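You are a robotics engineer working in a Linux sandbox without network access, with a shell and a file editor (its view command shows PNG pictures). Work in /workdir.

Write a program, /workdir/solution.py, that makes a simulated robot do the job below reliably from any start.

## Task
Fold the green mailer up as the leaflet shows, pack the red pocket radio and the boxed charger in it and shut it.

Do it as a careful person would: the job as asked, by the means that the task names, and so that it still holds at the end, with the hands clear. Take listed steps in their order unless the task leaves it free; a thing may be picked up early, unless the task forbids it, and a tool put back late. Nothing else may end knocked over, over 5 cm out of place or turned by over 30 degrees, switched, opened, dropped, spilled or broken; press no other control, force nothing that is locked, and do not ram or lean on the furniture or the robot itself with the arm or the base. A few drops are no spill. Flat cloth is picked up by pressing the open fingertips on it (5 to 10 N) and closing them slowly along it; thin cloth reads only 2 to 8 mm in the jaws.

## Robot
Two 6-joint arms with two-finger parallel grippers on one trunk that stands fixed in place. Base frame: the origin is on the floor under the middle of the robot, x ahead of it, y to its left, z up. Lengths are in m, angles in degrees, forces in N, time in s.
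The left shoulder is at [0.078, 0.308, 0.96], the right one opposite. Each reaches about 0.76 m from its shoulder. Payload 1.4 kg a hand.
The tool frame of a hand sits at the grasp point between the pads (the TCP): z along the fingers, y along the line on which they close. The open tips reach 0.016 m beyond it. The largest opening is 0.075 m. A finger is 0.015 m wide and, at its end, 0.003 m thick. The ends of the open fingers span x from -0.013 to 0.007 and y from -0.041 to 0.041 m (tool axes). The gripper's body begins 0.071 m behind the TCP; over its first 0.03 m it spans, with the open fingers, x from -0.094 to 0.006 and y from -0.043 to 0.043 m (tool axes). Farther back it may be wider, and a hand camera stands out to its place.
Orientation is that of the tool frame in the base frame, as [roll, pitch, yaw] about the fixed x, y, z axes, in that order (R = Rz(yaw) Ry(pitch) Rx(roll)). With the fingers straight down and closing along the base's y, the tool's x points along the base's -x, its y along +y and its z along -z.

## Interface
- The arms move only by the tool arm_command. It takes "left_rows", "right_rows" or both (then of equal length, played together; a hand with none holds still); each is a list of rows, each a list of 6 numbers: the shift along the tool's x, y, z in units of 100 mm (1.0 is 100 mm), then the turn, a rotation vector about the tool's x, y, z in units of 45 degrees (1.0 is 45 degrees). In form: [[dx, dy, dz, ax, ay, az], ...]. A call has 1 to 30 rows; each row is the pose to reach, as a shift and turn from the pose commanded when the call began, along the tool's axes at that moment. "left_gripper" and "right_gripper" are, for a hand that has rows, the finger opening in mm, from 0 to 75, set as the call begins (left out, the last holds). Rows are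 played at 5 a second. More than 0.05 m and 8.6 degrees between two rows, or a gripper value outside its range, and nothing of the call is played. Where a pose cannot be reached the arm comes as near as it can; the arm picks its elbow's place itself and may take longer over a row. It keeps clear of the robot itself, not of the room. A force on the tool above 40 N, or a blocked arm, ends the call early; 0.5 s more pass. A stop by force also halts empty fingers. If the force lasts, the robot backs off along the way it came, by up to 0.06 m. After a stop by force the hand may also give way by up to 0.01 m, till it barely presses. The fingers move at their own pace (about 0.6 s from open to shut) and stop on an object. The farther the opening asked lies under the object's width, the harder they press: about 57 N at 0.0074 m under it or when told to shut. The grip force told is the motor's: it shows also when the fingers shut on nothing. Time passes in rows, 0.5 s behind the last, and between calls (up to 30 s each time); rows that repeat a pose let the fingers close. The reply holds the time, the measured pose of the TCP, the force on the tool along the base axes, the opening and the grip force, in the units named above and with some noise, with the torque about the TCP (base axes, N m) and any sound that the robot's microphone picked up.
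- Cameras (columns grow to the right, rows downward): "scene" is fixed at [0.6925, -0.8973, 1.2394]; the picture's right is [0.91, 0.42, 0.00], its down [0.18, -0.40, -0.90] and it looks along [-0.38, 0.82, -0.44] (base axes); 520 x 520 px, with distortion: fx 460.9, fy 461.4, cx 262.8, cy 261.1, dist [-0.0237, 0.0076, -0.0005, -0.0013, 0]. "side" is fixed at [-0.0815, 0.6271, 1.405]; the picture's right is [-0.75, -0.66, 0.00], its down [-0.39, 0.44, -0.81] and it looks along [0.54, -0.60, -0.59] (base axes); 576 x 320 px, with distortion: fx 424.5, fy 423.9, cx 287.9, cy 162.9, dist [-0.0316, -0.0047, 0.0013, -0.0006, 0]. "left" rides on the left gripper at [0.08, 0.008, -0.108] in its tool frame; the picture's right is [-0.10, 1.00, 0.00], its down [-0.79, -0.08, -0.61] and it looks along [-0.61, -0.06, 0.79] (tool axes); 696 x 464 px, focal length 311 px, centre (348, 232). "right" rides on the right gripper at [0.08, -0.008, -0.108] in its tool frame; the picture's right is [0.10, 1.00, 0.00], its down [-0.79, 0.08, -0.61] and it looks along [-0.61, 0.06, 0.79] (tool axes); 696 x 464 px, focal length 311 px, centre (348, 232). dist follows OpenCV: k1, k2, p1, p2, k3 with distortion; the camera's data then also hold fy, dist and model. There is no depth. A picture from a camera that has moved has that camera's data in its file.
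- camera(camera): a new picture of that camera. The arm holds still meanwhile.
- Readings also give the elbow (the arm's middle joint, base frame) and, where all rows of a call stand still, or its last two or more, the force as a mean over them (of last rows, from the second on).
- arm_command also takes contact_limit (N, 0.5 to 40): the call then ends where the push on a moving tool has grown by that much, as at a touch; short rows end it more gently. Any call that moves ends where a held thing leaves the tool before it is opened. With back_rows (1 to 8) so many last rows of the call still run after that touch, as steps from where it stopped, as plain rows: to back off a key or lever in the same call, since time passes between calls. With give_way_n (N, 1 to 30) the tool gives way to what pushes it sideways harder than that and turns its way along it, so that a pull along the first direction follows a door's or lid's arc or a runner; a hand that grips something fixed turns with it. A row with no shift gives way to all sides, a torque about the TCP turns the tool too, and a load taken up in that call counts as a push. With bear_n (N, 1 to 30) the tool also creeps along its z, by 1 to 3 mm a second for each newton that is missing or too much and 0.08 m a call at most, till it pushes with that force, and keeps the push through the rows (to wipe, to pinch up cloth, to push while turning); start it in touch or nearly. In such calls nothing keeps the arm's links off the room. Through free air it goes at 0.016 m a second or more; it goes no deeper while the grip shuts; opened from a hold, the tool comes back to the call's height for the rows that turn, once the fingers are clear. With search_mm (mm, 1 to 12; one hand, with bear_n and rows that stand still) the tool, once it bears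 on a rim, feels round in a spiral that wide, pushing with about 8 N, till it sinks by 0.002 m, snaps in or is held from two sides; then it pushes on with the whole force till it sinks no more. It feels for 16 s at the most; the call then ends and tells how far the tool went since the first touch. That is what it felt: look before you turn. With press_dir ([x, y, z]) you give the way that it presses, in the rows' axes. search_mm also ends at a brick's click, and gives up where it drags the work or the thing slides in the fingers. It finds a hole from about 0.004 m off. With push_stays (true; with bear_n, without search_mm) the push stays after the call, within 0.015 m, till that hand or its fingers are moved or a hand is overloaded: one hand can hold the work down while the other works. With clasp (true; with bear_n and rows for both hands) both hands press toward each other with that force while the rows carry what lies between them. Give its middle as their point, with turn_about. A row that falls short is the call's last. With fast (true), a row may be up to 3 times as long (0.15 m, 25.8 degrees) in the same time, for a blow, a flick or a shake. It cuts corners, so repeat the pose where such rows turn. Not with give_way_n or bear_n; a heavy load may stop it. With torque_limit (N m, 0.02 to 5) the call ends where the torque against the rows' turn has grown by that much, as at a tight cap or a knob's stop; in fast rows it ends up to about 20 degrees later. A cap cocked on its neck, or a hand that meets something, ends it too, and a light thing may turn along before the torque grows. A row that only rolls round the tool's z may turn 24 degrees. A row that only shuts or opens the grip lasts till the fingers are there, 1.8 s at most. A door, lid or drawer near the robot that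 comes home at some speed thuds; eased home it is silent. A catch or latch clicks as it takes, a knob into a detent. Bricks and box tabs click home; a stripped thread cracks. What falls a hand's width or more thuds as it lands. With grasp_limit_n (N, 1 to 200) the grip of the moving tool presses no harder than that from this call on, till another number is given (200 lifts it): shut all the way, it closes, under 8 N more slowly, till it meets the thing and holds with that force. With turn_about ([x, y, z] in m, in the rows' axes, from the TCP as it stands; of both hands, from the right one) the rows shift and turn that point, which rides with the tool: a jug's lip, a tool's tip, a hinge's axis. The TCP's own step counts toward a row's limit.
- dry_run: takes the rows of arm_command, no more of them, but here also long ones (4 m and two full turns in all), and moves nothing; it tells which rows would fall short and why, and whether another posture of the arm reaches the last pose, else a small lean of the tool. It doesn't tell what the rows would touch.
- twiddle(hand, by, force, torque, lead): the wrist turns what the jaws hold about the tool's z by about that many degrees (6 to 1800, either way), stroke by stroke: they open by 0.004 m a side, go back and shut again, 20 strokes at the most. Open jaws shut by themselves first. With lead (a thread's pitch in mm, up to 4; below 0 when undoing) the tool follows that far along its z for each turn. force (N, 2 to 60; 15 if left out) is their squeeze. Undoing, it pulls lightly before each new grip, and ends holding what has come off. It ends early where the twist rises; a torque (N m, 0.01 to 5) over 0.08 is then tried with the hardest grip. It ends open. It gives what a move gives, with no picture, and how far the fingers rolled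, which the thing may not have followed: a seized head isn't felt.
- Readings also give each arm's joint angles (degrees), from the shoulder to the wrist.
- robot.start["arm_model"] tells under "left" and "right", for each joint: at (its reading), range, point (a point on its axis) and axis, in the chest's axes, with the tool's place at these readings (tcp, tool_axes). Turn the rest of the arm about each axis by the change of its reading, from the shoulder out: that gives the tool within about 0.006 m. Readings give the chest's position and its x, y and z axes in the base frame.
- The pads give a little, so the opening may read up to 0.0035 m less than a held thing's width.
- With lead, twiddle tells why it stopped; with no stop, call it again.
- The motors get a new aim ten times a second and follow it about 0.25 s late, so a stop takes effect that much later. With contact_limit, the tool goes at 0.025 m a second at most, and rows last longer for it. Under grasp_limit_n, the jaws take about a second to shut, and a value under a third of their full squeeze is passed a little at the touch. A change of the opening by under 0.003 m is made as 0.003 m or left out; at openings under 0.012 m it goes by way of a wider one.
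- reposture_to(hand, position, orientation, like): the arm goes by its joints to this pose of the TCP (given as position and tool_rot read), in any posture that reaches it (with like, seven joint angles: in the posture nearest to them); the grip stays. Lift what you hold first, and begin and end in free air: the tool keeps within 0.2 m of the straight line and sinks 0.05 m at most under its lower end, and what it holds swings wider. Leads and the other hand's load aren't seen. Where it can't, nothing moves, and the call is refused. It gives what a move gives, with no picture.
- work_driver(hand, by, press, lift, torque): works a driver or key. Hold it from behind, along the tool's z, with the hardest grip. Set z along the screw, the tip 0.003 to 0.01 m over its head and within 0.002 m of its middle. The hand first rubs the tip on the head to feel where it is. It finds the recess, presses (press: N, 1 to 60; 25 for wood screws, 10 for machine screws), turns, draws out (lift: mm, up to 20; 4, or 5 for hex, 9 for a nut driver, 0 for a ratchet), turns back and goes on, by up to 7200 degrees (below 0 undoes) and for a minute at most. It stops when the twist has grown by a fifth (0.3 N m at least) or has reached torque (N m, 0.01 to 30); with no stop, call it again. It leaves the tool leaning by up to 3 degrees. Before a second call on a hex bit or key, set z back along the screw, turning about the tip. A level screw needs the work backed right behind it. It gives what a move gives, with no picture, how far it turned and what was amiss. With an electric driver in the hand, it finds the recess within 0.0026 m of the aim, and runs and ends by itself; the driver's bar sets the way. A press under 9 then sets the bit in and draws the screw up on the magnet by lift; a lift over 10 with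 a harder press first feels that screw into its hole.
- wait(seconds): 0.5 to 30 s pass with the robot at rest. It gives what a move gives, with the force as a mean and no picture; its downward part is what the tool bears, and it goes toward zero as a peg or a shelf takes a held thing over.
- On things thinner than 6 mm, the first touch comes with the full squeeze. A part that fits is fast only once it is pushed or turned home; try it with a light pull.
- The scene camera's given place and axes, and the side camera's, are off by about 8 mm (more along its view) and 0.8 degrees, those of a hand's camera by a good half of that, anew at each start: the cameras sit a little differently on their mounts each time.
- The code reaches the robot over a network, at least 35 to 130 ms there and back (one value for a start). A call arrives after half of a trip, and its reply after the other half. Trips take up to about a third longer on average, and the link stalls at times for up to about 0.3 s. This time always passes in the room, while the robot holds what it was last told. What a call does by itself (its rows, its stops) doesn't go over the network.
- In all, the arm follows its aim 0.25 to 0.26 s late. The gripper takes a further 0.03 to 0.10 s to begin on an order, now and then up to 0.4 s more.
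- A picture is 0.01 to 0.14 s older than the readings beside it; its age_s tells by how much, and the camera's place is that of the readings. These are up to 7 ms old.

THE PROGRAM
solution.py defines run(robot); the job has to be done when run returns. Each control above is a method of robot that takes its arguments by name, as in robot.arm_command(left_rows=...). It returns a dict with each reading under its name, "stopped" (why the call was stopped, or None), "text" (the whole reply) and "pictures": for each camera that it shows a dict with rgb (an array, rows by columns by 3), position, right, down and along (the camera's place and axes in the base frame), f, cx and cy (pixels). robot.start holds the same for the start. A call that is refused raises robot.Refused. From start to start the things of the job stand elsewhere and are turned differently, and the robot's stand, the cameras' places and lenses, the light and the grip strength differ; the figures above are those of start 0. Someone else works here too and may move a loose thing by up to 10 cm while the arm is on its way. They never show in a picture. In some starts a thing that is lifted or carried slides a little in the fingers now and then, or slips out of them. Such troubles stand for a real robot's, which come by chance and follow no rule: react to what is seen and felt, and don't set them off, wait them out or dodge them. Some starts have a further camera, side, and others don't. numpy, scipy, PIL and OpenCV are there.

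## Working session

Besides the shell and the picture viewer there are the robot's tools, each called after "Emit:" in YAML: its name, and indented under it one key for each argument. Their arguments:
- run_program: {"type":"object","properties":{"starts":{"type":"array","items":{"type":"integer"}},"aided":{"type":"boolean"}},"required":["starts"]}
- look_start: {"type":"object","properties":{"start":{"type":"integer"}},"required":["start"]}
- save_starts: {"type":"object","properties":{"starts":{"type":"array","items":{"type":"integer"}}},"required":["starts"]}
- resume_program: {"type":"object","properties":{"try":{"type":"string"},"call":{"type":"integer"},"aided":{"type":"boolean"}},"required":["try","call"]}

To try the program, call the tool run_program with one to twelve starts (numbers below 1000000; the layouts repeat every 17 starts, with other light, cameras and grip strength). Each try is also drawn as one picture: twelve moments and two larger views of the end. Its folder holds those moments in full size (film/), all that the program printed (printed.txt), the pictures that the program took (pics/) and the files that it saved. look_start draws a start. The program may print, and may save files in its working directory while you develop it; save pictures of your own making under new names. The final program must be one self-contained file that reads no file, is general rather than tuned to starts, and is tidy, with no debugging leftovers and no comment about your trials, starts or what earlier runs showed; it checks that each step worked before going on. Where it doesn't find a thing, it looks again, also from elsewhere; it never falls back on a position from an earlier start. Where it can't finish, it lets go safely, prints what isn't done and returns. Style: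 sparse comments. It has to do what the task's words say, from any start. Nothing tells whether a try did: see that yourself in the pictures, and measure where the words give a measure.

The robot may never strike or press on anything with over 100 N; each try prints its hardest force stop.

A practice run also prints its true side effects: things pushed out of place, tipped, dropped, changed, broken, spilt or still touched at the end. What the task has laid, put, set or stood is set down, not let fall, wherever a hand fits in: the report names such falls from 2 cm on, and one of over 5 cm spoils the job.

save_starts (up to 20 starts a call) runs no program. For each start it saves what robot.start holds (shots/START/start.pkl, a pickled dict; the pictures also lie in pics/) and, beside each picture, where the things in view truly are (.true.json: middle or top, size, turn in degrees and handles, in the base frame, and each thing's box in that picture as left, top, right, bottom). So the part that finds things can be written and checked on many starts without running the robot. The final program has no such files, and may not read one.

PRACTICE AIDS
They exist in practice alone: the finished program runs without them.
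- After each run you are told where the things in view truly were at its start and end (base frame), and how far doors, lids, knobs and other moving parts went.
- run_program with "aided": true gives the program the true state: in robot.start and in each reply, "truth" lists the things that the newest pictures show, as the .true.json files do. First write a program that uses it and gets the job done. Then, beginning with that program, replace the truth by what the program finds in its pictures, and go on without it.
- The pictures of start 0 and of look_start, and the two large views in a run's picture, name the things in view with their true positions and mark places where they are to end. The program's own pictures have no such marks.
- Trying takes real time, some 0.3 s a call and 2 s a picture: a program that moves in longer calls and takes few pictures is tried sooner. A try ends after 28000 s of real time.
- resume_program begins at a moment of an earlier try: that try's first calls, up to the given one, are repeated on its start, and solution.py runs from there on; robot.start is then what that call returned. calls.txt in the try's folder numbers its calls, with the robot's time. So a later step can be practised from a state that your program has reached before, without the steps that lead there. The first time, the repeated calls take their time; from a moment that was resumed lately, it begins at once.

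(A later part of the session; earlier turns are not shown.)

```bash
cd /workdir && wc -l src/*.py && cat dev.sh final.sh
```

```text
   185 src/arm.py
   121 src/calib.py
    87 src/card.py
   182 src/devx.py
   217 src/job.py
   146 src/kin.py
    24 src/main.py
   171 src/scene.py
   235 src/see.py
   298 src/setting.py
   162 src/shut.py
   201 src/steps.py
    96 src/walls.py
    20 src/x1.py
    23 src/x10.py
     7 src/x11.py
     5 src/x12.py
    15 src/x13.py
    31 src/x2.py
    58 src/x3.py
    29 src/x4.py
    15 src/x5.py
    13 src/x6.py
    11 src/x7.py
    10 src/x8.py
    18 src/x9.py
    11 src/y1.py
  2391 total
#!/bin/bash
# dev.sh FIRST LAST [checkpoint] [extra file]: development build
cd /workdir; cat src/{kin,card,arm,see,scene,calib,job,setting,walls,steps,shut,main,devx}.py > solution.py
echo "FIRST, LAST, RESUME = $1, $2, '$3'" >> solution.py; [ -n "$4" ] && cat src/$4.py >> solution.py; python3 -m py_compile solution.py
#!/bin/bash
cd /workdir; cat src/{kin,card,arm,see,scene,calib,job,setting,walls,steps,shut,main}.py | grep -v '#D$' > solution.py; python3 -m py_compile solution.py; wc solution.py
```

```bash
cd /workdir && cat src/arm.py src/job.py
```

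```text
TIP = mm(1, 0, 16)
STIFFNESS = np.radians(vec(78, 78, 78, 15, 15, 15))
FLEX = vec(0.03, 0.04, 0.05, 0.35, 0.45, 0.1)
FRICTION_LAG = vec(0.1, 0.3, 0.3, 0.2, 0.2, 0.2)


class Trouble(Exception):
    """The job can't go on."""


class Mishap(Trouble):
    """A step went wrong and may be tried again."""


def weight_torques(hand, q):
    T, lines = forward(hand, q)
    p = [point for point, _ in lines]
    masses = [(0.8, (p[1] + p[2]) / 2, 1), (0.4, p[2], 1), (0.6, (p[2] + p[3]) / 2, 2), (0.4, p[3], 2),
              (0.4, p[4], 3), (0.9, apply(T, mm(-40, 0, -90)), 5)]
    out = np.zeros(6)
    for j, (point, axis) in enumerate(lines):
        lever = sum(m * (c - point) for m, c, last in masses if last >= j)
        out[j] = 9.8 * (lever[0] * axis[1] - lever[1] * axis[0])
    return out


def camera_pose(picture):
    u, _, vt = np.linalg.svd(np.c_[picture['right'], picture['down'], picture['along']])
    return pose(u @ vt, picture['position'])


def tool_pose(reply, hand):
    return pose(Rot.from_euler('xyz', reply[hand + '_tool_rot'], degrees=True).as_matrix(), reply[hand + '_position'])


class Arm:
    """Translates between the poses that the motors read and the true ones."""
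    unsettled = False  #D

    def __init__(self, hand, start):
        self.hand = hand
        self.offsets, self.flex, self.base = np.zeros(6), FLEX.copy(), np.eye(4)
        self.drift = np.zeros(6)
        self.sent = self.wanted = self.read = tool_pose(start, hand)
        self.stated_mount = inv(self.read) @ camera_pose(start['pictures'][hand])
        self.mount = self.stated_mount
        self.opening, self.unsettled = 75.0, False

    def true(self, read=None):
        q = inverse(self.hand, self.read if read is None else read)
        load = STIFFNESS * (q - inverse(self.hand, self.wanted)) if read is None else 0.0
        return self.base @ forward(self.hand, q + self.offsets + self.flex * (weight_torques(self.hand, q) + load))[0]

    def aim(self):
        return self.true(self.wanted)

    def reading_for(self, T):
        q = inverse(self.hand, inv(self.base) @ T)
        if q is None:
            raise Trouble(f'the {self.hand} hand cannot reach so far')
        q = q - self.offsets
        return forward(self.hand, q - self.flex * weight_torques(self.hand, q))[0]

    def slack(self, T):
        try:
            return margin(self.hand, self.reading_for(T))
        except Trouble:
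            return -50.0

    def pushing(self, T, force, point=TIP):
        """The aim that makes the soft arm exert a force with the tool at T."""
        q = inverse(self.hand, inv(self.base) @ T)
        if q is None:
            raise Trouble(f'the {self.hand} hand cannot reach so far')
        tool, lines = forward(self.hand, q)
        torques = np.array([np.cross(axis, apply(tool, point) - c) @ force for c, axis in lines])
        return self.base @ forward(self.hand, q + torques * (1 / STIFFNESS + FLEX))[0]

    def ahead_of_friction(self, before, after):
        """The command that brings the readings to a pose in spite of the joints' friction."""
        q0, q1 = inverse(self.hand, before), inverse(self.hand, after)
        if q0 is None or q1 is None:
            raise Trouble(f'the {self.hand} hand cannot reach so far')
        self.drift = np.clip(self.drift + 2.0 * (q1 - q0), -FRICTION_LAG, FRICTION_LAG)
        return forward(self.hand, q1 + self.drift)[0]


class Rig:
    def __init__(self, robot):
        self.robot, self.reply = robot, robot.start
        self.clicks, self.lost_at, self.mending = 0, None, False
        self.arms = {hand: Arm(hand, robot.start) for hand in HANDS}

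    def take(self, reply):
        self.reply = reply
        self.clicks += 'heard: click' in reply['text']
        for hand, arm in self.arms.items():
            arm.read = tool_pose(reply, hand)

    def settle(self, hand):
        """Make the pose that the controller holds a known one."""
        arm = self.arms[hand]
        angles = Rot.from_matrix(arm.read[:3, :3]).as_euler('xyz', degrees=True)
        arm.sent = arm.wanted = arm.read
        arm.drift = np.zeros(6)
        try:
            self.take(self.robot.reposture_to(hand=hand, position=arm.read[:3, 3].tolist(), orientation=angles.tolist(),
                                              like=list(self.reply[hand + '_joint angles'])))
            arm.unsettled = False
        except self.robot.Refused:
            arm.unsettled = True

    def move(self, paths, grips=None, speed=0.03, spin=6.5, rest=0, **options):
        """Lead the hands through lists of true poses, in step."""
        grips = grips or {}
        paths = {hand: [path] if isinstance(path, np.ndarray) else list(path) for hand, path in paths.items()}
        count = max([len(path) for path in paths.values()], default=1)
        legs = {}
        for hand in sorted({*paths, *grips}):
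            arm = self.arms[hand]
            stops = [arm.wanted] + [arm.reading_for(T) for T in paths.get(hand, [])]
            legs[hand] = stops + stops[-1:] * (count + 1 - len(stops))
        rows = {hand: [] for hand in legs}
        for i in range(count):
            size = np.max([gap(stops[i], stops[i + 1]) for stops in legs.values()], 0)
            n = max(1, int(np.ceil(max(size[0] / speed, size[1] / spin) - 1e-6)))
            for hand, stops in legs.items():
                rows[hand] += [blend(stops[i], stops[i + 1], (k + 1) / n) for k in range(n)]
        for hand in rows:
            rows[hand] += rows[hand][-1:] * rest
        for i in range(0, len(next(iter(rows.values()))), 30):
            stopped = self.play({hand: r[i:i + 30] for hand, r in rows.items()}, grips, options)
            if stopped and 'left the tool' not in stopped:
                raise Mishap(stopped)
            if stopped:
                self.lost_at = {hand: arm.true() for hand, arm in self.arms.items()}
                row = re.search(r'row (\d+)', stopped)
                done = i + (int(row[1]) - 1 if row else 29)
                left = {hand: [self.arms[hand].true(T) for T in r[done:] or r[-1:]] for hand, r in rows.items()}
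                return self.move(left, grips, speed + 0.001, spin + 0.1, **options)

    def play(self, rows, grips, options):
        """Send one call; gives the reason if it was stopped."""
        call, sent = {}, {}
        for hand, poses in rows.items():
            arm = self.arms[hand]
            commands = [arm.ahead_of_friction(a, b) for a, b in zip([arm.wanted] + poses, poses)]
            steps = [inv(arm.sent) @ T for T in commands]
            call[hand + '_rows'] = [[*(10 * T[:3, 3]), *(np.degrees(rotvec(T)) / 45)] for T in steps]
            sent[hand] = commands[-1]
            if hand in grips:
                call[hand + '_gripper'] = arm.opening = float(grips[hand])
        self.take(self.robot.arm_command(**call, **options))
        stopped, text = self.reply['stopped'], self.reply['text']
        astray = [hand for hand in HANDS if stopped or f'{hand} hand out of reach' in text]
        for hand, T in sent.items():
            self.arms[hand].sent, self.arms[hand].wanted = T, rows[hand][-1]
        bystanders = {hand: arm.aim() for hand, arm in self.arms.items()
                      if (hand in astray) != (hand in rows) and (hand in astray or arm.unsettled)}
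        for hand in sorted({*astray, *bystanders}):
            self.settle(hand)
        if bystanders and not self.mending:
            try:
                self.mending = True
                self.move(bystanders, speed=0.02, spin=4)
            finally:
                self.mending = False
        return stopped

    def width(self, hand):
        return 1000 * self.reply[hand + '_grip_width']

    def look(self, camera):
        picture = self.robot.camera(camera=camera)['pictures'][camera]
        view = View(picture, camera)
        if camera in self.arms:
            view.tool = view.pose @ inv(self.arms[camera].stated_mount)
            self.locate(view)
        return view

    def locate(self, view):
        arm = self.arms[view.camera]
        view.pose = arm.true(view.tool) @ arm.mount


def bearing_from(hand, point):
    return np.degrees(np.arctan2(point[1] - 0.3 * SIDE[hand], point[0] - 0.06))


def with_tip(R, point, tip=TIP):
    return pose(R, point - R @ tip)


def raised(T, height):
    return pose(p=height * UP) @ T


def pad(opening, side):
    """End of one finger's pad, in tool axes."""
    return mm(1, side * opening / 2, 16)


class Job:
    def __init__(self, robot):
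        self.rig = Rig(robot)
        self.arms = self.rig.arms
        self.mailer = self.table = self.held = None
        self.stand = Stand(3, 3, 0)
        self.items = job_items()

    def room(self, hand, poses):
        """The least clearance at these poses: from the joints' ends, the robot's beam, the stand and upright card."""
        card = self.mailer.rim()
        card, least = card[card[:, 2] > TABLE + 0.025], 1.0
        for T in poses:
            least = min(least, 0.005 * self.arms[hand].slack(T))
            if least < 0:
                break
            pts = apply(T, HULL_POINTS)
            x, _, z = np.vstack([pts, apply(self.arms[hand].reading_for(T), HULL_POINTS)]).T
            beam = np.maximum(x - 0.14, np.abs(z - 0.885) - 0.045)
            inside = (apply(inv(T), card) @ HULL_PLANES[:, :3].T + HULL_PLANES[:, 3]).max(1)
            least = min(least, beam.min(), self.stand.clearance(pts).min(), inside.min(initial=1))
        return least

    def way(self, hand, A, B):
        """Poses on the straight line from A to B that turn as the joints would."""
        arm = self.arms[hand]
        q0, q1 = (inverse(hand, arm.reading_for(T)) for T in (A, B))
        return [pose(arm.true(forward(hand, q0 + s * (q1 - q0))[0])[:3, :3], A[:3, 3] + s * (B[:3, 3] - A[:3, 3]))
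                for s in np.linspace(0, 1, 7)[1:-1]] + [B]

    def route(self, hand, T):
        """The straight way to a pose, or else the detour with most room."""
        here = self.arms[hand].aim()
        best = self.way(hand, here, T)
        score = lambda poses: min(0.01, self.room(hand, poses[:-1]))
        for via in (pose(p=(0.06, 0, 0.02)) @ best[2], raised(best[2], 0.08), PARKED[hand]):
            if score(best) < 0.01 and self.arms[hand].slack(via) > 2:
                best = max(best, self.way(hand, here, via) + self.way(hand, via, T), key=score)
        return best

    def travel(self, goals, opening=None):
        grips = None if opening is None else dict.fromkeys(goals, opening)
        self.rig.move({hand: self.route(hand, T) for hand, T in goals.items()}, grips, speed=0.04, spin=7.5, rest=2)

    def at(self, R, x, y, z, tip=TIP):
        """Tool pose from axes and a fingertip's place (mm) in the mailer's frame."""
        return self.mailer.place @ with_tip(R, mm(x, y, z), tip)

    def leaning(self, hand, R, point, force, tip=TIP):
        return self.arms[hand].pushing(self.at(R, *point, tip), self.mailer.place[:3, :3] @ force, tip)

    def tip_at(self, hand, tip=TIP):
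        return 1000 * apply(inv(self.mailer.place) @ self.arms[hand].true(), tip)

    def pin(self, hand, R, x, y, force=12.0, opening=0, above=90):
        """Hold the card down on the table."""
        self.rig.move({hand: self.at(R, x, y, above)}, {hand: opening})
        self.rig.move({hand: [self.at(R, x, y, 10), self.at(R, x, y, 3), self.at(R, x, y, 0),
                              self.leaning(hand, R, (x, y, CARD), -force * UP)]}, speed=0.02, spin=4, rest=1)

    def unpin(self, hand, height=0.08):
        T = self.arms[hand].true()
        self.rig.move({hand: [T, raised(T, 0.008), raised(T, height)]}, speed=0.02, spin=4)

    def drag(self, tracks, force=6.0):
        """Press each hand's shut fingertips on something and draw it along a track of poses."""
        down, along, ends = {}, {}, {}
        for hand, poses in tracks.items():
            arm, track = self.arms[hand], np.array([apply(T, TIP) for T in poses])
            ways = [d / (np.linalg.norm(d) + 0.0005) for d in np.gradient(track, axis=0)]
            down[hand] = [raised(poses[0], h) for h in (0.01, 0.002, -0.001)] + [arm.pushing(poses[0], -force * UP)]
            along[hand] = [arm.pushing(T, force * (0.55 * way - UP)) for T, way in zip(poses, ways)]
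            ends[hand] = track[-1] + 0.005 * ways[-1]
        self.travel({hand: raised(poses[0], 0.08) for hand, poses in tracks.items()}, 0)
        self.rig.move(down, speed=0.02, spin=4, rest=1)
        self.rig.move(along, speed=0.02, spin=4, rest=1)
        short = {hand: np.clip((end - apply(self.arms[hand].true(), TIP)) * (1, 1, 0), -0.025, 0.025) for hand, end in ends.items()}
        self.rig.move({hand: pose(p=short[hand]) @ along[hand][-1] for hand in tracks}, speed=0.01, rest=1)
        ends = {hand: self.arms[hand].true() for hand in tracks}
        self.rig.move({hand: [T, raised(T, 0.008), raised(T, 0.09)] for hand, T in ends.items()}, speed=0.02, spin=4)

    def withdraw(self):
        """Let go of the card and back both hands out along their fingers."""
        self.rig.move({}, {hand: min(75, self.rig.width(hand) + 20) for hand in HANDS}, rest=3, grasp_limit_n=200)
        for hand, arm in self.arms.items():
            T = arm.true()
            back = raised(T @ pose(p=mm(0, 0, -35)), 0.003)
            way = [T, back, raised(back, max(0.0, TABLE + 0.13 - back[2, 3]))]
            self.rig.move({hand: [W for W in way if arm.slack(W) > 0] or [T]}, speed=0.015, spin=4)

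    def lift_edge(self, hand, arc, reach, R, stages):
        """Swing a flat flap up by the grip of a finger pad on its edge; a stage is an angle, a push inward and one upward."""
        tip, inward = pad(46, np.sign(R[:, 1] @ arc.out(0))), -arc.out(0)
        start, level = arc.point(0, reach + 10) * (1, 1, 0), inward * inward
        for _ in range(4):
            self.rig.move({hand: self.at(R, *(start + 40 * UP), tip)}, {hand: 46})
            self.rig.move({hand: [self.at(R, *(start + 5 * UP), tip), self.leaning(hand, R, start, -1.5 * UP, tip)]}, speed=0.015, rest=1)
            line = start * (1 - level) + self.tip_at(hand, tip)[2] * UP
            for push in (2.0, 3.2, 4.4, 7.2, 10):
                here = line + level * self.tip_at(hand, tip)
                self.rig.move({hand: self.leaning(hand, R, here + inward, push * inward - 2 * UP, tip)}, speed=0.005, rest=1)
                log(self, f'push {push} floor {line[2]:.1f} {self.tip_at(hand, tip)} other {self.tip_at(hand, tip * (1, -1, 1))[2]:.1f}')  #D
            here = self.tip_at(hand, tip)
            radius = (arc.origin - here) @ inward
            way = [(here + radius * (inward + arc.out(angle)), push * inward + lift * UP) for angle, push, lift in stages]
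            if abs(radius - reach) < 7:
                self.rig.move({hand: [self.leaning(hand, R, *step, tip) for step in way]}, speed=0.004, rest=1)
            slip = (self.tip_at(hand, tip) - way[-1][0]) @ inward
            log(self, f'lift r{radius:.0f} slip{slip:.0f}')  #D
            T = self.arms[hand].true()
            self.rig.move({hand: [T, pose(p=self.mailer.place[:3, :3] @ (0.005 * UP - 0.03 * inward)) @ T]})
            if abs(radius - reach) < 7 and slip < 12:
                return
        raise Mishap('a flap could not be lifted')

    def sweep(self, hand, steps, tip=TIP):
        """Lead a fingertip through steps of axes, place and force, making up for its lag."""
        lead = np.zeros(3)
        for R, point, force in steps:
            self.rig.move({hand: self.leaning(hand, R, point + lead, force, tip)}, speed=0.008, rest=1)
            lead = np.clip(lead + 0.8 * (point - self.tip_at(hand, tip)), -20, 20)
        return lead

    def spot(self, panel, folds, x, y):
        """A point of a folded panel (mm) and the normal of its inner face, in the mailer's frame."""
        T = self.mailer.changed(folds, np.eye(4)).frames()[panel]
        return 1000 * apply(T, mm(x, y, 0)), T[:3, 2]

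    def observe(self, doubts=None, hands=HANDS):
        """Update the mailer's place and creases from the hands' cameras; tells whether they fit the pictures."""
        if 'DRY' in globals(): return True  #D
        doubts = {name: 3 for name, angle in self.mailer.folds.items() if angle} | (doubts or {})
        views = [self.rig.look(hand) for hand in hands]
        sighting = Sighting(views, self.mailer, self.stand)
        mailer = refine(sighting.search(self.mailer, doubts), views, doubts)
        fits = sighting.mismatch(mailer) < 0.15
        seen(self, mailer, doubts, sighting, views)  #D
        if fits:
            self.mailer = mailer
        return fits

    def survey_pose(self, hand, target, distance=0.3):
        toward = bearing_from(hand, target)
        poses = [viewing(target - back * heading(toward), slanted(toward, 12, toward + 180), distance + more)
                 for back in (0, 0.05, 0.1, 0.18) for more in (0, 0.06, 0.12)]
        return max(poses, key=lambda T: min(0.015, self.room(hand, [T])))

    def overlook(self, doubts=None, middle=(0, -20, 30)):
        """Look at the mailer from both sides."""
        for aside, distance in ((0.08, 0.3), (0.14, 0.36)):
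            target = apply(self.mailer.place, mm(*middle))
            self.travel({hand: self.survey_pose(hand, target + (0, SIDE[hand] * aside, 0), distance) for hand in HANDS}, 75)
            if self.observe(doubts):
                return
            doubts = dict.fromkeys(list(PANELS)[1:], 25)
        raise Trouble('the mailer is not seen in the shape that it should have')

    def repeat(self, step, check, what, tries=3):
        """Do a step till a check finds it done."""
        for _ in range(tries):
            try:
                step()
            except Mishap as mishap:
                print('mishap:', mishap)
                self.withdraw()
            if check():
                return
            log(self, 'AGAIN ' + what)  #D
        raise Trouble(what)


def sided(hand, toward, tilt, camera):
    """Tool axes given for the right hand, mirrored for the left."""
    return slanted(toward, tilt, camera) if hand == 'right' else slanted(180 - toward, tilt, 180 - camera)


def other(hand):
    return 'left' if hand == 'right' else 'right'


class Arc:
    """The swing of a flap about its crease, in the mailer's frame (mm)."""

    def __init__(self, x, y, outward):
        self.origin, self.outward, self.inward = vec(x, y, CARD / 2), outward, outward + 180

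    def out(self, angle):
        return np.cos(np.radians(angle)) * heading(self.outward) + np.sin(np.radians(angle)) * UP

    def up(self, angle):
        return self.out(angle + 90)

    def point(self, angle, reach):
        return self.origin + reach * self.out(angle)

    def push(self, R, angle, reach, force=0.0):
        """The step that puts the shut fingertips on the flap's outer face."""
        return R, self.point(angle, reach) - (CARD / 2 + 3) * self.up(angle) * min(1, angle / 30), force * self.up(angle)
```

```bash
cd /workdir && cat src/walls.py src/main.py src/devx.py
```

```text
class Walls(Handling):
    """The front and back walls are folded with the lid to the robot's right: the left hand is at the front, the right at the lid."""
    FRONT, BACK = Arc(20, -51.4, -90), Arc(0, 51.4, 90)

    def under(self, hand, angle, reach, tilt, force=0.0):
        arc = self.FRONT if hand == 'left' else self.BACK
        return self.leaning(hand, *arc.push(slanted(arc.inward, tilt, 0), angle, reach, force))

    def stand_off(self):
        self.rig.move({'left': self.at(slanted(100, 22, 0), 10, -175, 140), 'right': self.at(slanted(-90, 22, 0), 10, 215, 170)},
                      dict.fromkeys(HANDS, 75))

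    def break_creases(self):
        """Bend the blank at the back wall's foot, then at the front wall's, so that fingers fit under both."""
        self.pin('right', slanted(-90, 45, 0), 20, 75, 20)
        self.lift_edge('left', Arc(20, 51.4, -90), 160.8, slanted(90, 5, 0),
                       ((0, 10, 0), (7, 10.1, 0), (15, 10.3, -0.2), (24, 10.1, -1.8), (33, 9.7, -3.3), (42, 9.1, -4.8)))
        self.rig.move({'left': [self.at(slanted(90, 30, 0), 20, -135, 70), self.under('left', 6, 85, 58)]}, {'left': 0})
        self.rig.move({'left': [self.under('left', 4, reach, 58) for reach in (70, 46)]}, speed=0.015)
        self.unpin('right', 0.06)
        self.pin('right', slanted(-90, 30, 0), 20, 5, 20, above=70)
        self.rig.move({'left': [self.under('left', angle, 48, 58, force) for angle, force in ((15, 5), (30, 6), (45, 5))]}, speed=0.008, rest=1)
        self.rig.move({'left': [self.under('left', 20, 48, 58), self.under('left', 15, 80, 58), self.at(slanted(90, 56, 0), 0, -110, 60)]})
        self.unpin('right', 0.10)
        self.mailer = self.mailer.changed({'front': 18, 'back': 17})

    def back_wall(self):
        go = lambda *steps, speed=0.008: self.rig.move({'right': [self.under('right', *step) for step in steps]}, speed=speed, rest=1)
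        self.pin('left', slanted(90, 55, 0), 0, -25, 18, above=45)
        low = np.clip(self.mailer.folds['back'] - 9, 4, 8)
        self.rig.move({'right': [self.at(slanted(-90, 30, 0), 0, 275, 140), self.under('right', low + 3, 245, 58)]}, {'right': 0})
        go((low, 228, 58), (low, 185, 58), speed=0.03)
        go((15, 180, 65, 1), (30, 150, 72, 1.5), (45, 100, 70, 2.5), speed=0.012)
        go((60, 60, 62, 4), (75, 46, 55, 5), (90, 46, 45, 5))
        go((110, 46, 30, 5), (135, 46, 20, 5))
        T = self.arms['left'].true()
        self.rig.move({'left': [T, raised(T, 0.005), self.at(slanted(90, 55, 0), 0, -110, 32), self.at(slanted(90, 50, 0), 0, -200, 50)]})
        for step in ((148, 45, 10, 10), (155, 45, 5, 15), (158, 45, 5, 20)):
            go(step)
        go((145, 46, 10, 5), (120, 46, 25, 2), (90, 46, 45), (60, 60, 50), (50, 150, 35), speed=0.02)
        self.mailer = self.mailer.changed({'back': 80, 'left back ear': -8, 'right back ear': -8})

    def front_wall(self):
        over, R = slanted(180, 22, 0), slanted(90, 57, 0)
        self.rig.move({'right': [self.at(over, 0, 150, 235), self.at(over, -20, -15, 235)]})
        self.pin('right', slanted(240, 10, 0), -22, 10, 20, above=150)
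        self.rig.move({'left': [self.at(slanted(90, 45, 0), 22, -135, 50), self.under('left', 6, 80, 58)]}, {'left': 0})
        self.rig.move({'left': self.under('left', 6, 46, 58)}, speed=0.015)
        self.sweep('left', [self.FRONT.push(R, angle, 48, min(6, angle / 7)) for angle in (20, 35, 50, 65, 80, 95, 110, 122, 134)])
        self.sweep('left', [self.FRONT.push(R, angle, 48, force) for angle, force in ((143, 10), (148, 15), (150, 16))])
        self.rig.move({'left': [self.under('left', *step) for step in ((135, 46, 52, 3), (100, 46, 55, 1), (60, 55, 50), (55, 120, 40))]}, speed=0.02)
        self.unpin('right', 0.10)
        self.mailer = self.mailer.changed({'front': 80, 'left front ear': -8, 'right front ear': -8})
        self.rig.move({'right': self.at(slanted(180, 15, 0), 40, -40, 110), 'left': self.at(slanted(110, 25, 0), 0, -190, 130)}, dict.fromkeys(HANDS, 75))

    def carry(self, way):
        """Draw the mailer over the table by its front wall."""
        point, _ = self.spot('front', {}, 30, -79)
        R = turn((1, 0, 0), 90 - self.mailer.folds['front']) @ slanted(180, 18, 0)
        self.travel({'right': self.at(R, *(point - 70 * R[:, 2])), 'left': PARKED['left']}, 30)
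        self.rig.move({'right': self.at(R, *point)}, speed=0.02)
        self.rig.move({}, {'right': 0}, grasp_limit_n=20, rest=4)
        grip = inv(self.mailer.place) @ self.arms['right'].true()
        self.rig.move({'right': [place @ grip for place in way]}, spin=5, rest=2)
        place = self.arms['right'].true() @ inv(grip)
        self.mailer = self.mailer.changed(place=on_table(*place[:2, 3], yaw_of(place)))
        self.rig.move({}, {'right': 30}, rest=3, grasp_limit_n=200)
        self.rig.move({'right': self.at(R, *(point - 70 * R[:, 2]))})

    def walls_reach(self, least, doubt):
        self.stand_off()
        doubts = dict.fromkeys(least, doubt) | {'lid': 6}
        if not self.observe(doubts):
            self.overlook(doubts)
            self.stand_off()
        return all(self.mailer.folds[name] >= angle for name, angle in least.items())

    def stand_walls(self):
        self.stand_off()
        self.repeat(self.break_creases, lambda: self.walls_reach({'front': 8, 'back': 8}, 10), 'the creases of the front and back walls do not bend')
        self.repeat(self.back_wall, lambda: self.walls_reach({'back': 68}, 20), 'the back wall does not stay up')
        self.repeat(self.front_wall, lambda: self.walls_reach({'front': 66}, 20), 'the front wall does not stay up')
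        self.carry(self.turning_way())
        self.check_place(0.015, 5)

    def check_place(self, shift=0.025, angle=7, **viewpoint):
        """Look at the mailer, and draw it back to its working place if it has strayed."""
        for _ in range(4):
            self.overlook(**viewpoint)
            if np.all(np.less(gap(self.mailer.place, self.second), (shift, angle))):
                return
            turned = abs(wrap(yaw_of(self.mailer.place) - yaw_of(self.second))) > 45
            self.carry(self.turning_way()[3:] if turned else [blend(self.mailer.place, self.second, s) for s in (0.33, 0.67, 1)])
        raise Trouble('the mailer cannot be brought to where both hands reach it')


def stages(job):
    return [('finding the things', job.look_around), ('clearing room', job.clear_table), ('placing the blank', job.set_up),
            ('the front and back walls', job.stand_walls), ('the ears', job.fold_ears),
            ('the left side wall', lambda: job.lock_side('left')), ('the right side wall', lambda: job.lock_side('right')),
            ('packing', job.pack), ('the wings and the tuck', job.fold_flaps), ('shutting the lid', job.shut_lid)]


def run(robot):
    job = Shutting(robot)
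    todo = stages(job)
    try:
        while todo:
            todo[0][1]()
            todo.pop(0)
    except (Trouble, robot.Refused) as trouble:
        print(f'Stopped: {trouble}. Not done: {", ".join(name for name, _ in todo)}.')
        try:
            if job.held:
                job.set_down()
            job.withdraw()
        except (Trouble, robot.Refused) as trouble:
            print(f'The hands could not be drawn clear: {trouble}.')


# ---------------- development only
import os, pickle, time, sys, types
def pickles():
    if __name__ != '__main__':
        m = types.ModuleType(__name__); m.__dict__.update(globals()); sys.modules[__name__] = m
np.set_printoptions(suppress=True, precision=1, linewidth=200)
class Spy:
    def __init__(s, robot):
        pickles(); s.r = robot; s.start = robot.start; s.Refused = robot.Refused; s.n = 0; s.truth = {}; s.log = []; s.fresh = []; s.note(robot.start); s.fresh = []
    def note(s, r):
        s.both = s.fresh + (r.get('truth') or []); s.fresh = r.get('truth') or []
        for t in s.fresh: s.truth[t['name'].replace('green mailer ', '')] = t
    def __getattr__(s, name):
        if name.startswith('__'): raise AttributeError(name)
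        f = getattr(s.r, name)
        def call(**kw):
            r = f(**kw); s.n += 1
            if name == 'camera': s.note(r)
            if r.get('stopped'):
                open('log.txt', 'a').write(f'#{s.n} STOP {r["stopped"][:100]}\n')
                if 'left the tool' not in r['stopped']: print(f'  #{s.n} STOP', r['stopped'][:100])
            for l in r['text'].split('\n'):
                if any(w in l for w in ('sound', 'hear', 'short', 'near', 'click', 'micro')):
                    open('log.txt', 'a').write(f'#{s.n} {l[:200]}\n')
                    if 'click' not in l: print(f'  #{s.n}', l[:150])
            return r
        return call
def show(rig, tag=''):
    o = []
    for t in rig.robot.fresh:
        n = t['name']
        if n == 'green mailer': o.append(f"M{t['centre']} y{t['yaw']} t{t['tilt']}")
        elif 'moves' in t and abs(t['now']) > 0.6 and not (getattr(rig, 'brief', 0) and any(w in n for w in (' ear', 'wall'))): o.append(''.join(w[0] for w in n.split()[2:]) + (n.split()[2][1] if len(n.split()) == 3 else '') + f"={t['now']:.0f}")
    print(f'  #{rig.robot.n}', tag, ' '.join(o))
def peek(rig, tag='', cam='scene'):
    v = rig.look(cam); show(rig, tag); t = [t for t in rig.robot.fresh if t['name'] == 'green mailer']; job = globals().get('JOB')
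    if t and job and getattr(rig, 'watch', True) and np.hypot(*(t[0]['centre'][:2] - job.mailer.place[:2, 3])) > 0.007: print('MOVED'); raise SystemExit
    return v
def save(job, name):
    spy = job.rig.robot; job.rig.robot = None; rep = job.rig.reply; job.rig.reply = {k: v for k, v in rep.items() if k != 'pictures'}
    pickle.dump((job, spy.n), open(f'ck_{name}.pkl', 'wb')); job.rig.robot = spy
    log(job, f'ck {name} call {spy.n}')
def load(robot, path):
    pickles()
    job, n = pickle.load(open('/workdir/runs/' + path, 'rb')); job.rig.robot = Spy(robot); job.rig.robot.n = n; globals()['JOB'] = job
    return job
BALLS = np.array([(0, 0, 8, 8), (-8, 0, -20, 19), (-18, 0, -45, 27), (-55, 0, -58, 27), (-20, 0, -86, 43), (-68, 0, -86, 43), (-44, 0, -130, 36), (-44, 0, -170, 38), (-44, 0, -210, 38), (45, 0, -110, 22), (88, 0, -117, 29)]) / 1000
def cloud(w):
    P = []
    for z in np.arange(-71, -4, 6.):
        x0 = np.interp(z, [-71, -60, 16], [-90, -80, -5]); t = np.interp(z, [-60, -20, 0, 16], [26, 10, 5.5, 3])
        for s in (1, -1):
            P += [(x, s * (w / 2 + y), z) for x in np.linspace(x0, 7, 5) for y in (0, t)]
    P += [(x, y, z) for x in np.linspace(-94, 6, 7) for y in np.linspace(-43, 43, 6) for z in (-71, -86, -101)]
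    P += [(-44 + 32 * np.cos(a), 32 * np.sin(a), z) for a in np.arange(0, 6.2, .7) for z in np.arange(-110, -200, -15)]
    P += [(x, y, z) for x in (20, 40) for y in (-15, 15) for z in (-100, -125)]
    P += [(x, y, z) for x in (62, 85, 106) for y in (-24, 0, 24) for z in (-96, -118, -140)]
    return np.array(P) / 1000
def _cyl(c, a, r, t0, t1):
    a = vec(*a); u = unit(np.cross(a, (0.3, 0.5, 0.8))); v = np.cross(a, u)
    return [vec(*c) + t * a + k * r * (np.cos(b) * u + np.sin(b) * v) for t in np.linspace(t0, t1, max(2, int((t1 - t0) / 14))) for b in np.arange(0, 6.2, .45) for k in ((1, .5) if t in (t0, t1) else (1,))]
L4 = np.array(_cyl((399, 0, 324), (0, 0, 1), 33, 30, 88) + _cyl((325, 0, 324), (0, 1, 0), 34, -38, 38) + _cyl((365, 0, 324), (0, 1, 0), 22, -38, 38)) / 1000
L3 = np.array(_cyl((325, 0, 324), unit((-245, 0, -60)), 32, 20, 250)) / 1000
def body(h, T, w):
    """points of the hand and wrist, for a commanded or true tool pose"""
    q = inverse(h, T); P = [apply(T, cloud(w))]
    if q is not None:
        F = np.eye(4); o = vec(0, 0.3 * SIDE[h], 0.96)
        for j, ((p, a), d) in enumerate(zip(joint_lines(h)[:4], q - HOME)):
            F = F @ about(p, a, d)
            if j == 2: P.append(apply(F, L3 + o))
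        P.append(apply(F, L4 + o))
    return np.vstack(P)
def card_gap(m, pts):
    out = {}
    for n, T in m.frames().items():
        q = apply(inv(T), pts); near = np.abs(q[:, 2]) < 0.03; c = (CORNERS[n][:, :2] * 1000).astype(np.float32)
        d = [np.hypot(max(0, -cv2.pointPolygonTest(c, (float(p[0] * 1000), float(p[1] * 1000)), True)), p[2] * 1000) for p in q[near]]
        if d: out[n] = min(d) - 1.35
    return out
LEAFLET = [0.528, 0.13]
def leaflet_gap(P, foot=None):
    x0, y0 = foot or LEAFLET; z = P[:, 2] - TABLE
    front = (x0 - P[:, 0]) * 0.808 + z * 0.589
    return 1000 * np.linalg.norm(np.maximum(np.c_[front, y0 - P[:, 1], z - 0.27], 0), axis=1).min()
class Fake:
    """offline stand-in that goes where it is told, and reports tight spots"""
    Refused = RuntimeError
    def __init__(s, job):
        s.job = job; s.start = job.rig.reply; s.T = {h: job.arms[h].sent for h in HANDS}; s.n = 0; s.fresh = []; s.truth = {}
    def reply(s):
        r = dict(s.start); r['stopped'] = None; r['text'] = ''
        for h in HANDS:
            r[h + '_position'] = s.T[h][:3, 3]; r[h + '_tool_rot'] = Rot.from_matrix(s.T[h][:3, :3]).as_euler('xyz', degrees=True); r[h + '_grip_width'] = s.job.arms[h].opening / 1000
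        return r
    def arm_command(s, **kw):
        s.n += 1; B = dict(s.T); worst = {}
        def low(k, v, lim):
            if v < lim: worst[k] = min(worst.get(k, 1e9), round(float(v)))
        for i in range(len(kw.get('left_rows') or kw['right_rows'])):
            true = {}
            for h in HANDS:
                a = s.job.arms[h]
                if h + '_rows' in kw:
                    r = np.array(kw[h + '_rows'][i]); T = B[h] @ pose(Rot.from_rotvec(np.radians(45 * r[3:])).as_matrix(), r[:3] / 10)
                    d, g = gap(s.T[h], T); k = 3 if kw.get('fast') else 1
                    if d > 0.05 * k or g > 8.6 * k: print('ROW TOO LONG', s.n, h, d, g)
                    s.__dict__.setdefault('rec', []).append((s.n, h, T, a.opening, s.job.mailer.changed()))
                    s.T[h] = T; low(h[0] + 'joint', margin(h, T), 4)
                T = a.true(s.T[h]); tip = apply(T, TIP)[2] - TABLE
                if tip < 0: T = raised(T, -tip)
                true[h] = T; P = body(h, T, a.opening)
                if h + '_rows' in kw:
                    if tip > -0.004: low(h[0] + 'table', (P[P[:, 2] > -1][120:, 2].min() - TABLE) * 1000, 8)
                    Q = body(h, s.T[h], a.opening); m = (Q[:, 2] > .83) & (Q[:, 2] < .94)
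                    if m.any(): low(h[0] + 'beam', (Q[m, 0].min() - .13) * 1000, 20)
                    low(h[0] + 'leaflet', leaflet_gap(P), 25)
                    if getattr(s, 'card', 0) and tip > -0.004:
                        for n, v in card_gap(s.job.mailer, P).items(): low(h[0] + ':' + n, v, 4)
            from scipy.spatial import cKDTree
            cl, cr = (body(h, s.T[h], s.job.arms[h].opening) for h in HANDS)
            dd, ii = cKDTree(cl).query(cr); j = dd.argmin()
            if dd[j] * 1000 < min(20, worst.get('hands', 99)): worst['where'] = (i, (apply(inv(s.T['left']), cl[ii[j]]) * 1000).round().tolist(), (apply(inv(s.T['right']), cr[j]) * 1000).round().tolist())
            low('hands', dd[j] * 1000, 20)
        if worst: print(f'  #{s.n}', worst)
        return s.reply()
    def wait(s, **kw): s.n += 1; return s.reply()
def offline(job):
    job.rig.robot = Fake(job); job.rig.look = lambda c: None
    return job
def tips(job, tag='', hand=None, tip=None):
    for h in ([hand] if hand else HANDS):
        t = TIP if tip is None else tip; a = job.arms[h]; Mi = inv(job.mailer.place); r = job.rig.reply
        p = job.tip_at(h, t); w = 1000 * apply(Mi @ a.true(a.wanted), t)
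        print(f'  #{job.rig.robot.n} {tag} {h[0]}', p, 'lag', w - p, 'F', Mi[:3, :3] @ np.array(r.get(h + '_mean force', r[h + '_force'])), 'w', round(r[h + '_grip_width'] * 1000))
def polar(job, hand, arc):
    p = job.tip_at(hand) - arc.origin; u = p @ arc.out(0)
    tips(job, f'r{np.hypot(u, p[2]):.0f} a{np.degrees(np.arctan2(p[2], u)):.0f}', hand)
LONG = {'front': 'front wall', 'back': 'back wall', 'tuck': 'tuck flap'}
def truth_name(c):
    return LONG.get(c) or c.replace('outer', 'outer wall').replace('inner', 'inner wall').replace('top', 'wall top').replace('wing', 'lid wing')
LOG = []
def log(job, text, loud=False):
    n = getattr(job.rig.robot, 'n', 0); open('log.txt', 'a').write(f'#{n} {text}\n')
    if loud or text.split()[0].isupper() and not text.startswith('SEEN'): print(f'#{n}', text)
def seen(job, m, creases, sighting, views):
    tr = getattr(job.rig.robot, 'truth', {}); t = tr.get('green mailer'); now = {x['name'].replace('green mailer ', '') for x in job.rig.robot.both}
    err = t and (1000 * (m.place[:2, 3] - t['centre'][:2])).round().tolist() + [round(wrap(yaw_of(m.place) - t['yaw']))]
    d = 1000 * (m.place[:2, 3] - job.mailer.place[:2, 3])
    log(job, f'SEEN {(m.place[:2, 3] * 1000).round()} {yaw_of(m.place):.0f} moved {d.round()} {wrap(yaw_of(m.place) - yaw_of(job.mailer.place)):.0f} mis {sighting.mismatch(job.mailer):.3f}>{sighting.mismatch(m):.3f} err {err} ' +
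        ' '.join(f"{''.join(w[0] for w in c.split())}={m.folds[c]:.0f}/{tr[truth_name(c)]['now'] if truth_name(c) in now else -99:.0f}" for c in creases if creases[c] > 3 or not t))
    pickle.dump(([(v.camera, v.pose) for v in views], job.mailer, m, creases, job.stand, {c: tr.get(truth_name(c), {}).get('now') for c in PANELS}), open(f'seen_{job.rig.robot.n}.pkl', 'wb'))
def report(job, views=None):
    t = job.rig.robot.truth.get('green mailer'); m = job.mailer; c = job.calibration
    job.off = t and m.place[:2, 3] - t['centre'][:2]
    log(job, f'cal {(m.place[:2, 3] * 1000).round()} {yaw_of(m.place):.0f} err {t and (1000 * job.off, round(wrap(yaw_of(m.place) - t["yaw"]), 1))} rms {np.sqrt(np.mean(c.fit.fun[40:] ** 2)):.2f} n {len(c.sights)}')
    if views: log(job, f'table {np.round([job.table.near, job.table.far, job.table.right, job.table.left], 2).tolist()} stand {job.stand.place[:2, 3].round(3).tolist()} {yaw_of(job.stand.place):.0f} A {job.first[:2, 3].round(3).tolist()} W {job.turning[1]:.2f}')
def report_item(job, item):
    t = job.rig.robot.truth.get({'radio': 'red pocket radio', 'charger': 'boxed charger'}[item.name]); P = item.place
    log(job, f'{item.name} {(P[:2, 3] * 1000).round()} {yaw_of(P):.0f} {item.scores} err {t and ((1000 * (P[:2, 3] - job.off - t["centre"][:2])).round(), round(wrap(yaw_of(P) - t["yaw"])), t["centre"][2], t.get("tilt"))}')
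def tab(job, hand, tag=''):
    t = job.rig.robot.truth
    if not t: return log(job, f'{tag} w{job.rig.width(hand):.1f} clicks {job.rig.clicks}')
    job.rig.look(hand); a = [t[truth_name(f'{hand} {p}')]['now'] for p in ('outer', 'top', 'inner')]; c = np.radians(np.cumsum(a)); L = vec(58.1, 6.8, 58.9)
    log(job, f'{tag} {a} tab X{93.2 + L @ np.cos(c):.2f} z{1.35 + L @ np.sin(c):.2f} w{job.rig.width(hand):.1f} clicks {job.rig.clicks} f{t["front wall"]["now"]} b{t["back wall"]["now"]} {job.tip_at(hand)}')
def stage(job, name):
    if 'DRY' not in globals(): save(job, name)
def run(robot):
    import traceback
    if RESUME: job = load(robot, RESUME)
    else: job = globals()['JOB'] = Shutting(Spy(robot))
    t0 = time.time()
    try:
        for k, (name, do) in list(enumerate(stages(job)))[FIRST:LAST + 1]:
            log(job, f'--- {name} t{time.time() - t0:.0f}'); do(); job.calibration.views = []; save(job, str(k + 1))
        print('DONE', job.rig.robot.n, round(time.time() - t0))
    except (Trouble, robot.Refused) as e:
        log(job, f'TROUBLE in {name}: {e}')
    except Exception:
        log(job, 'CRASH ' + traceback.format_exc()[-600:])
```

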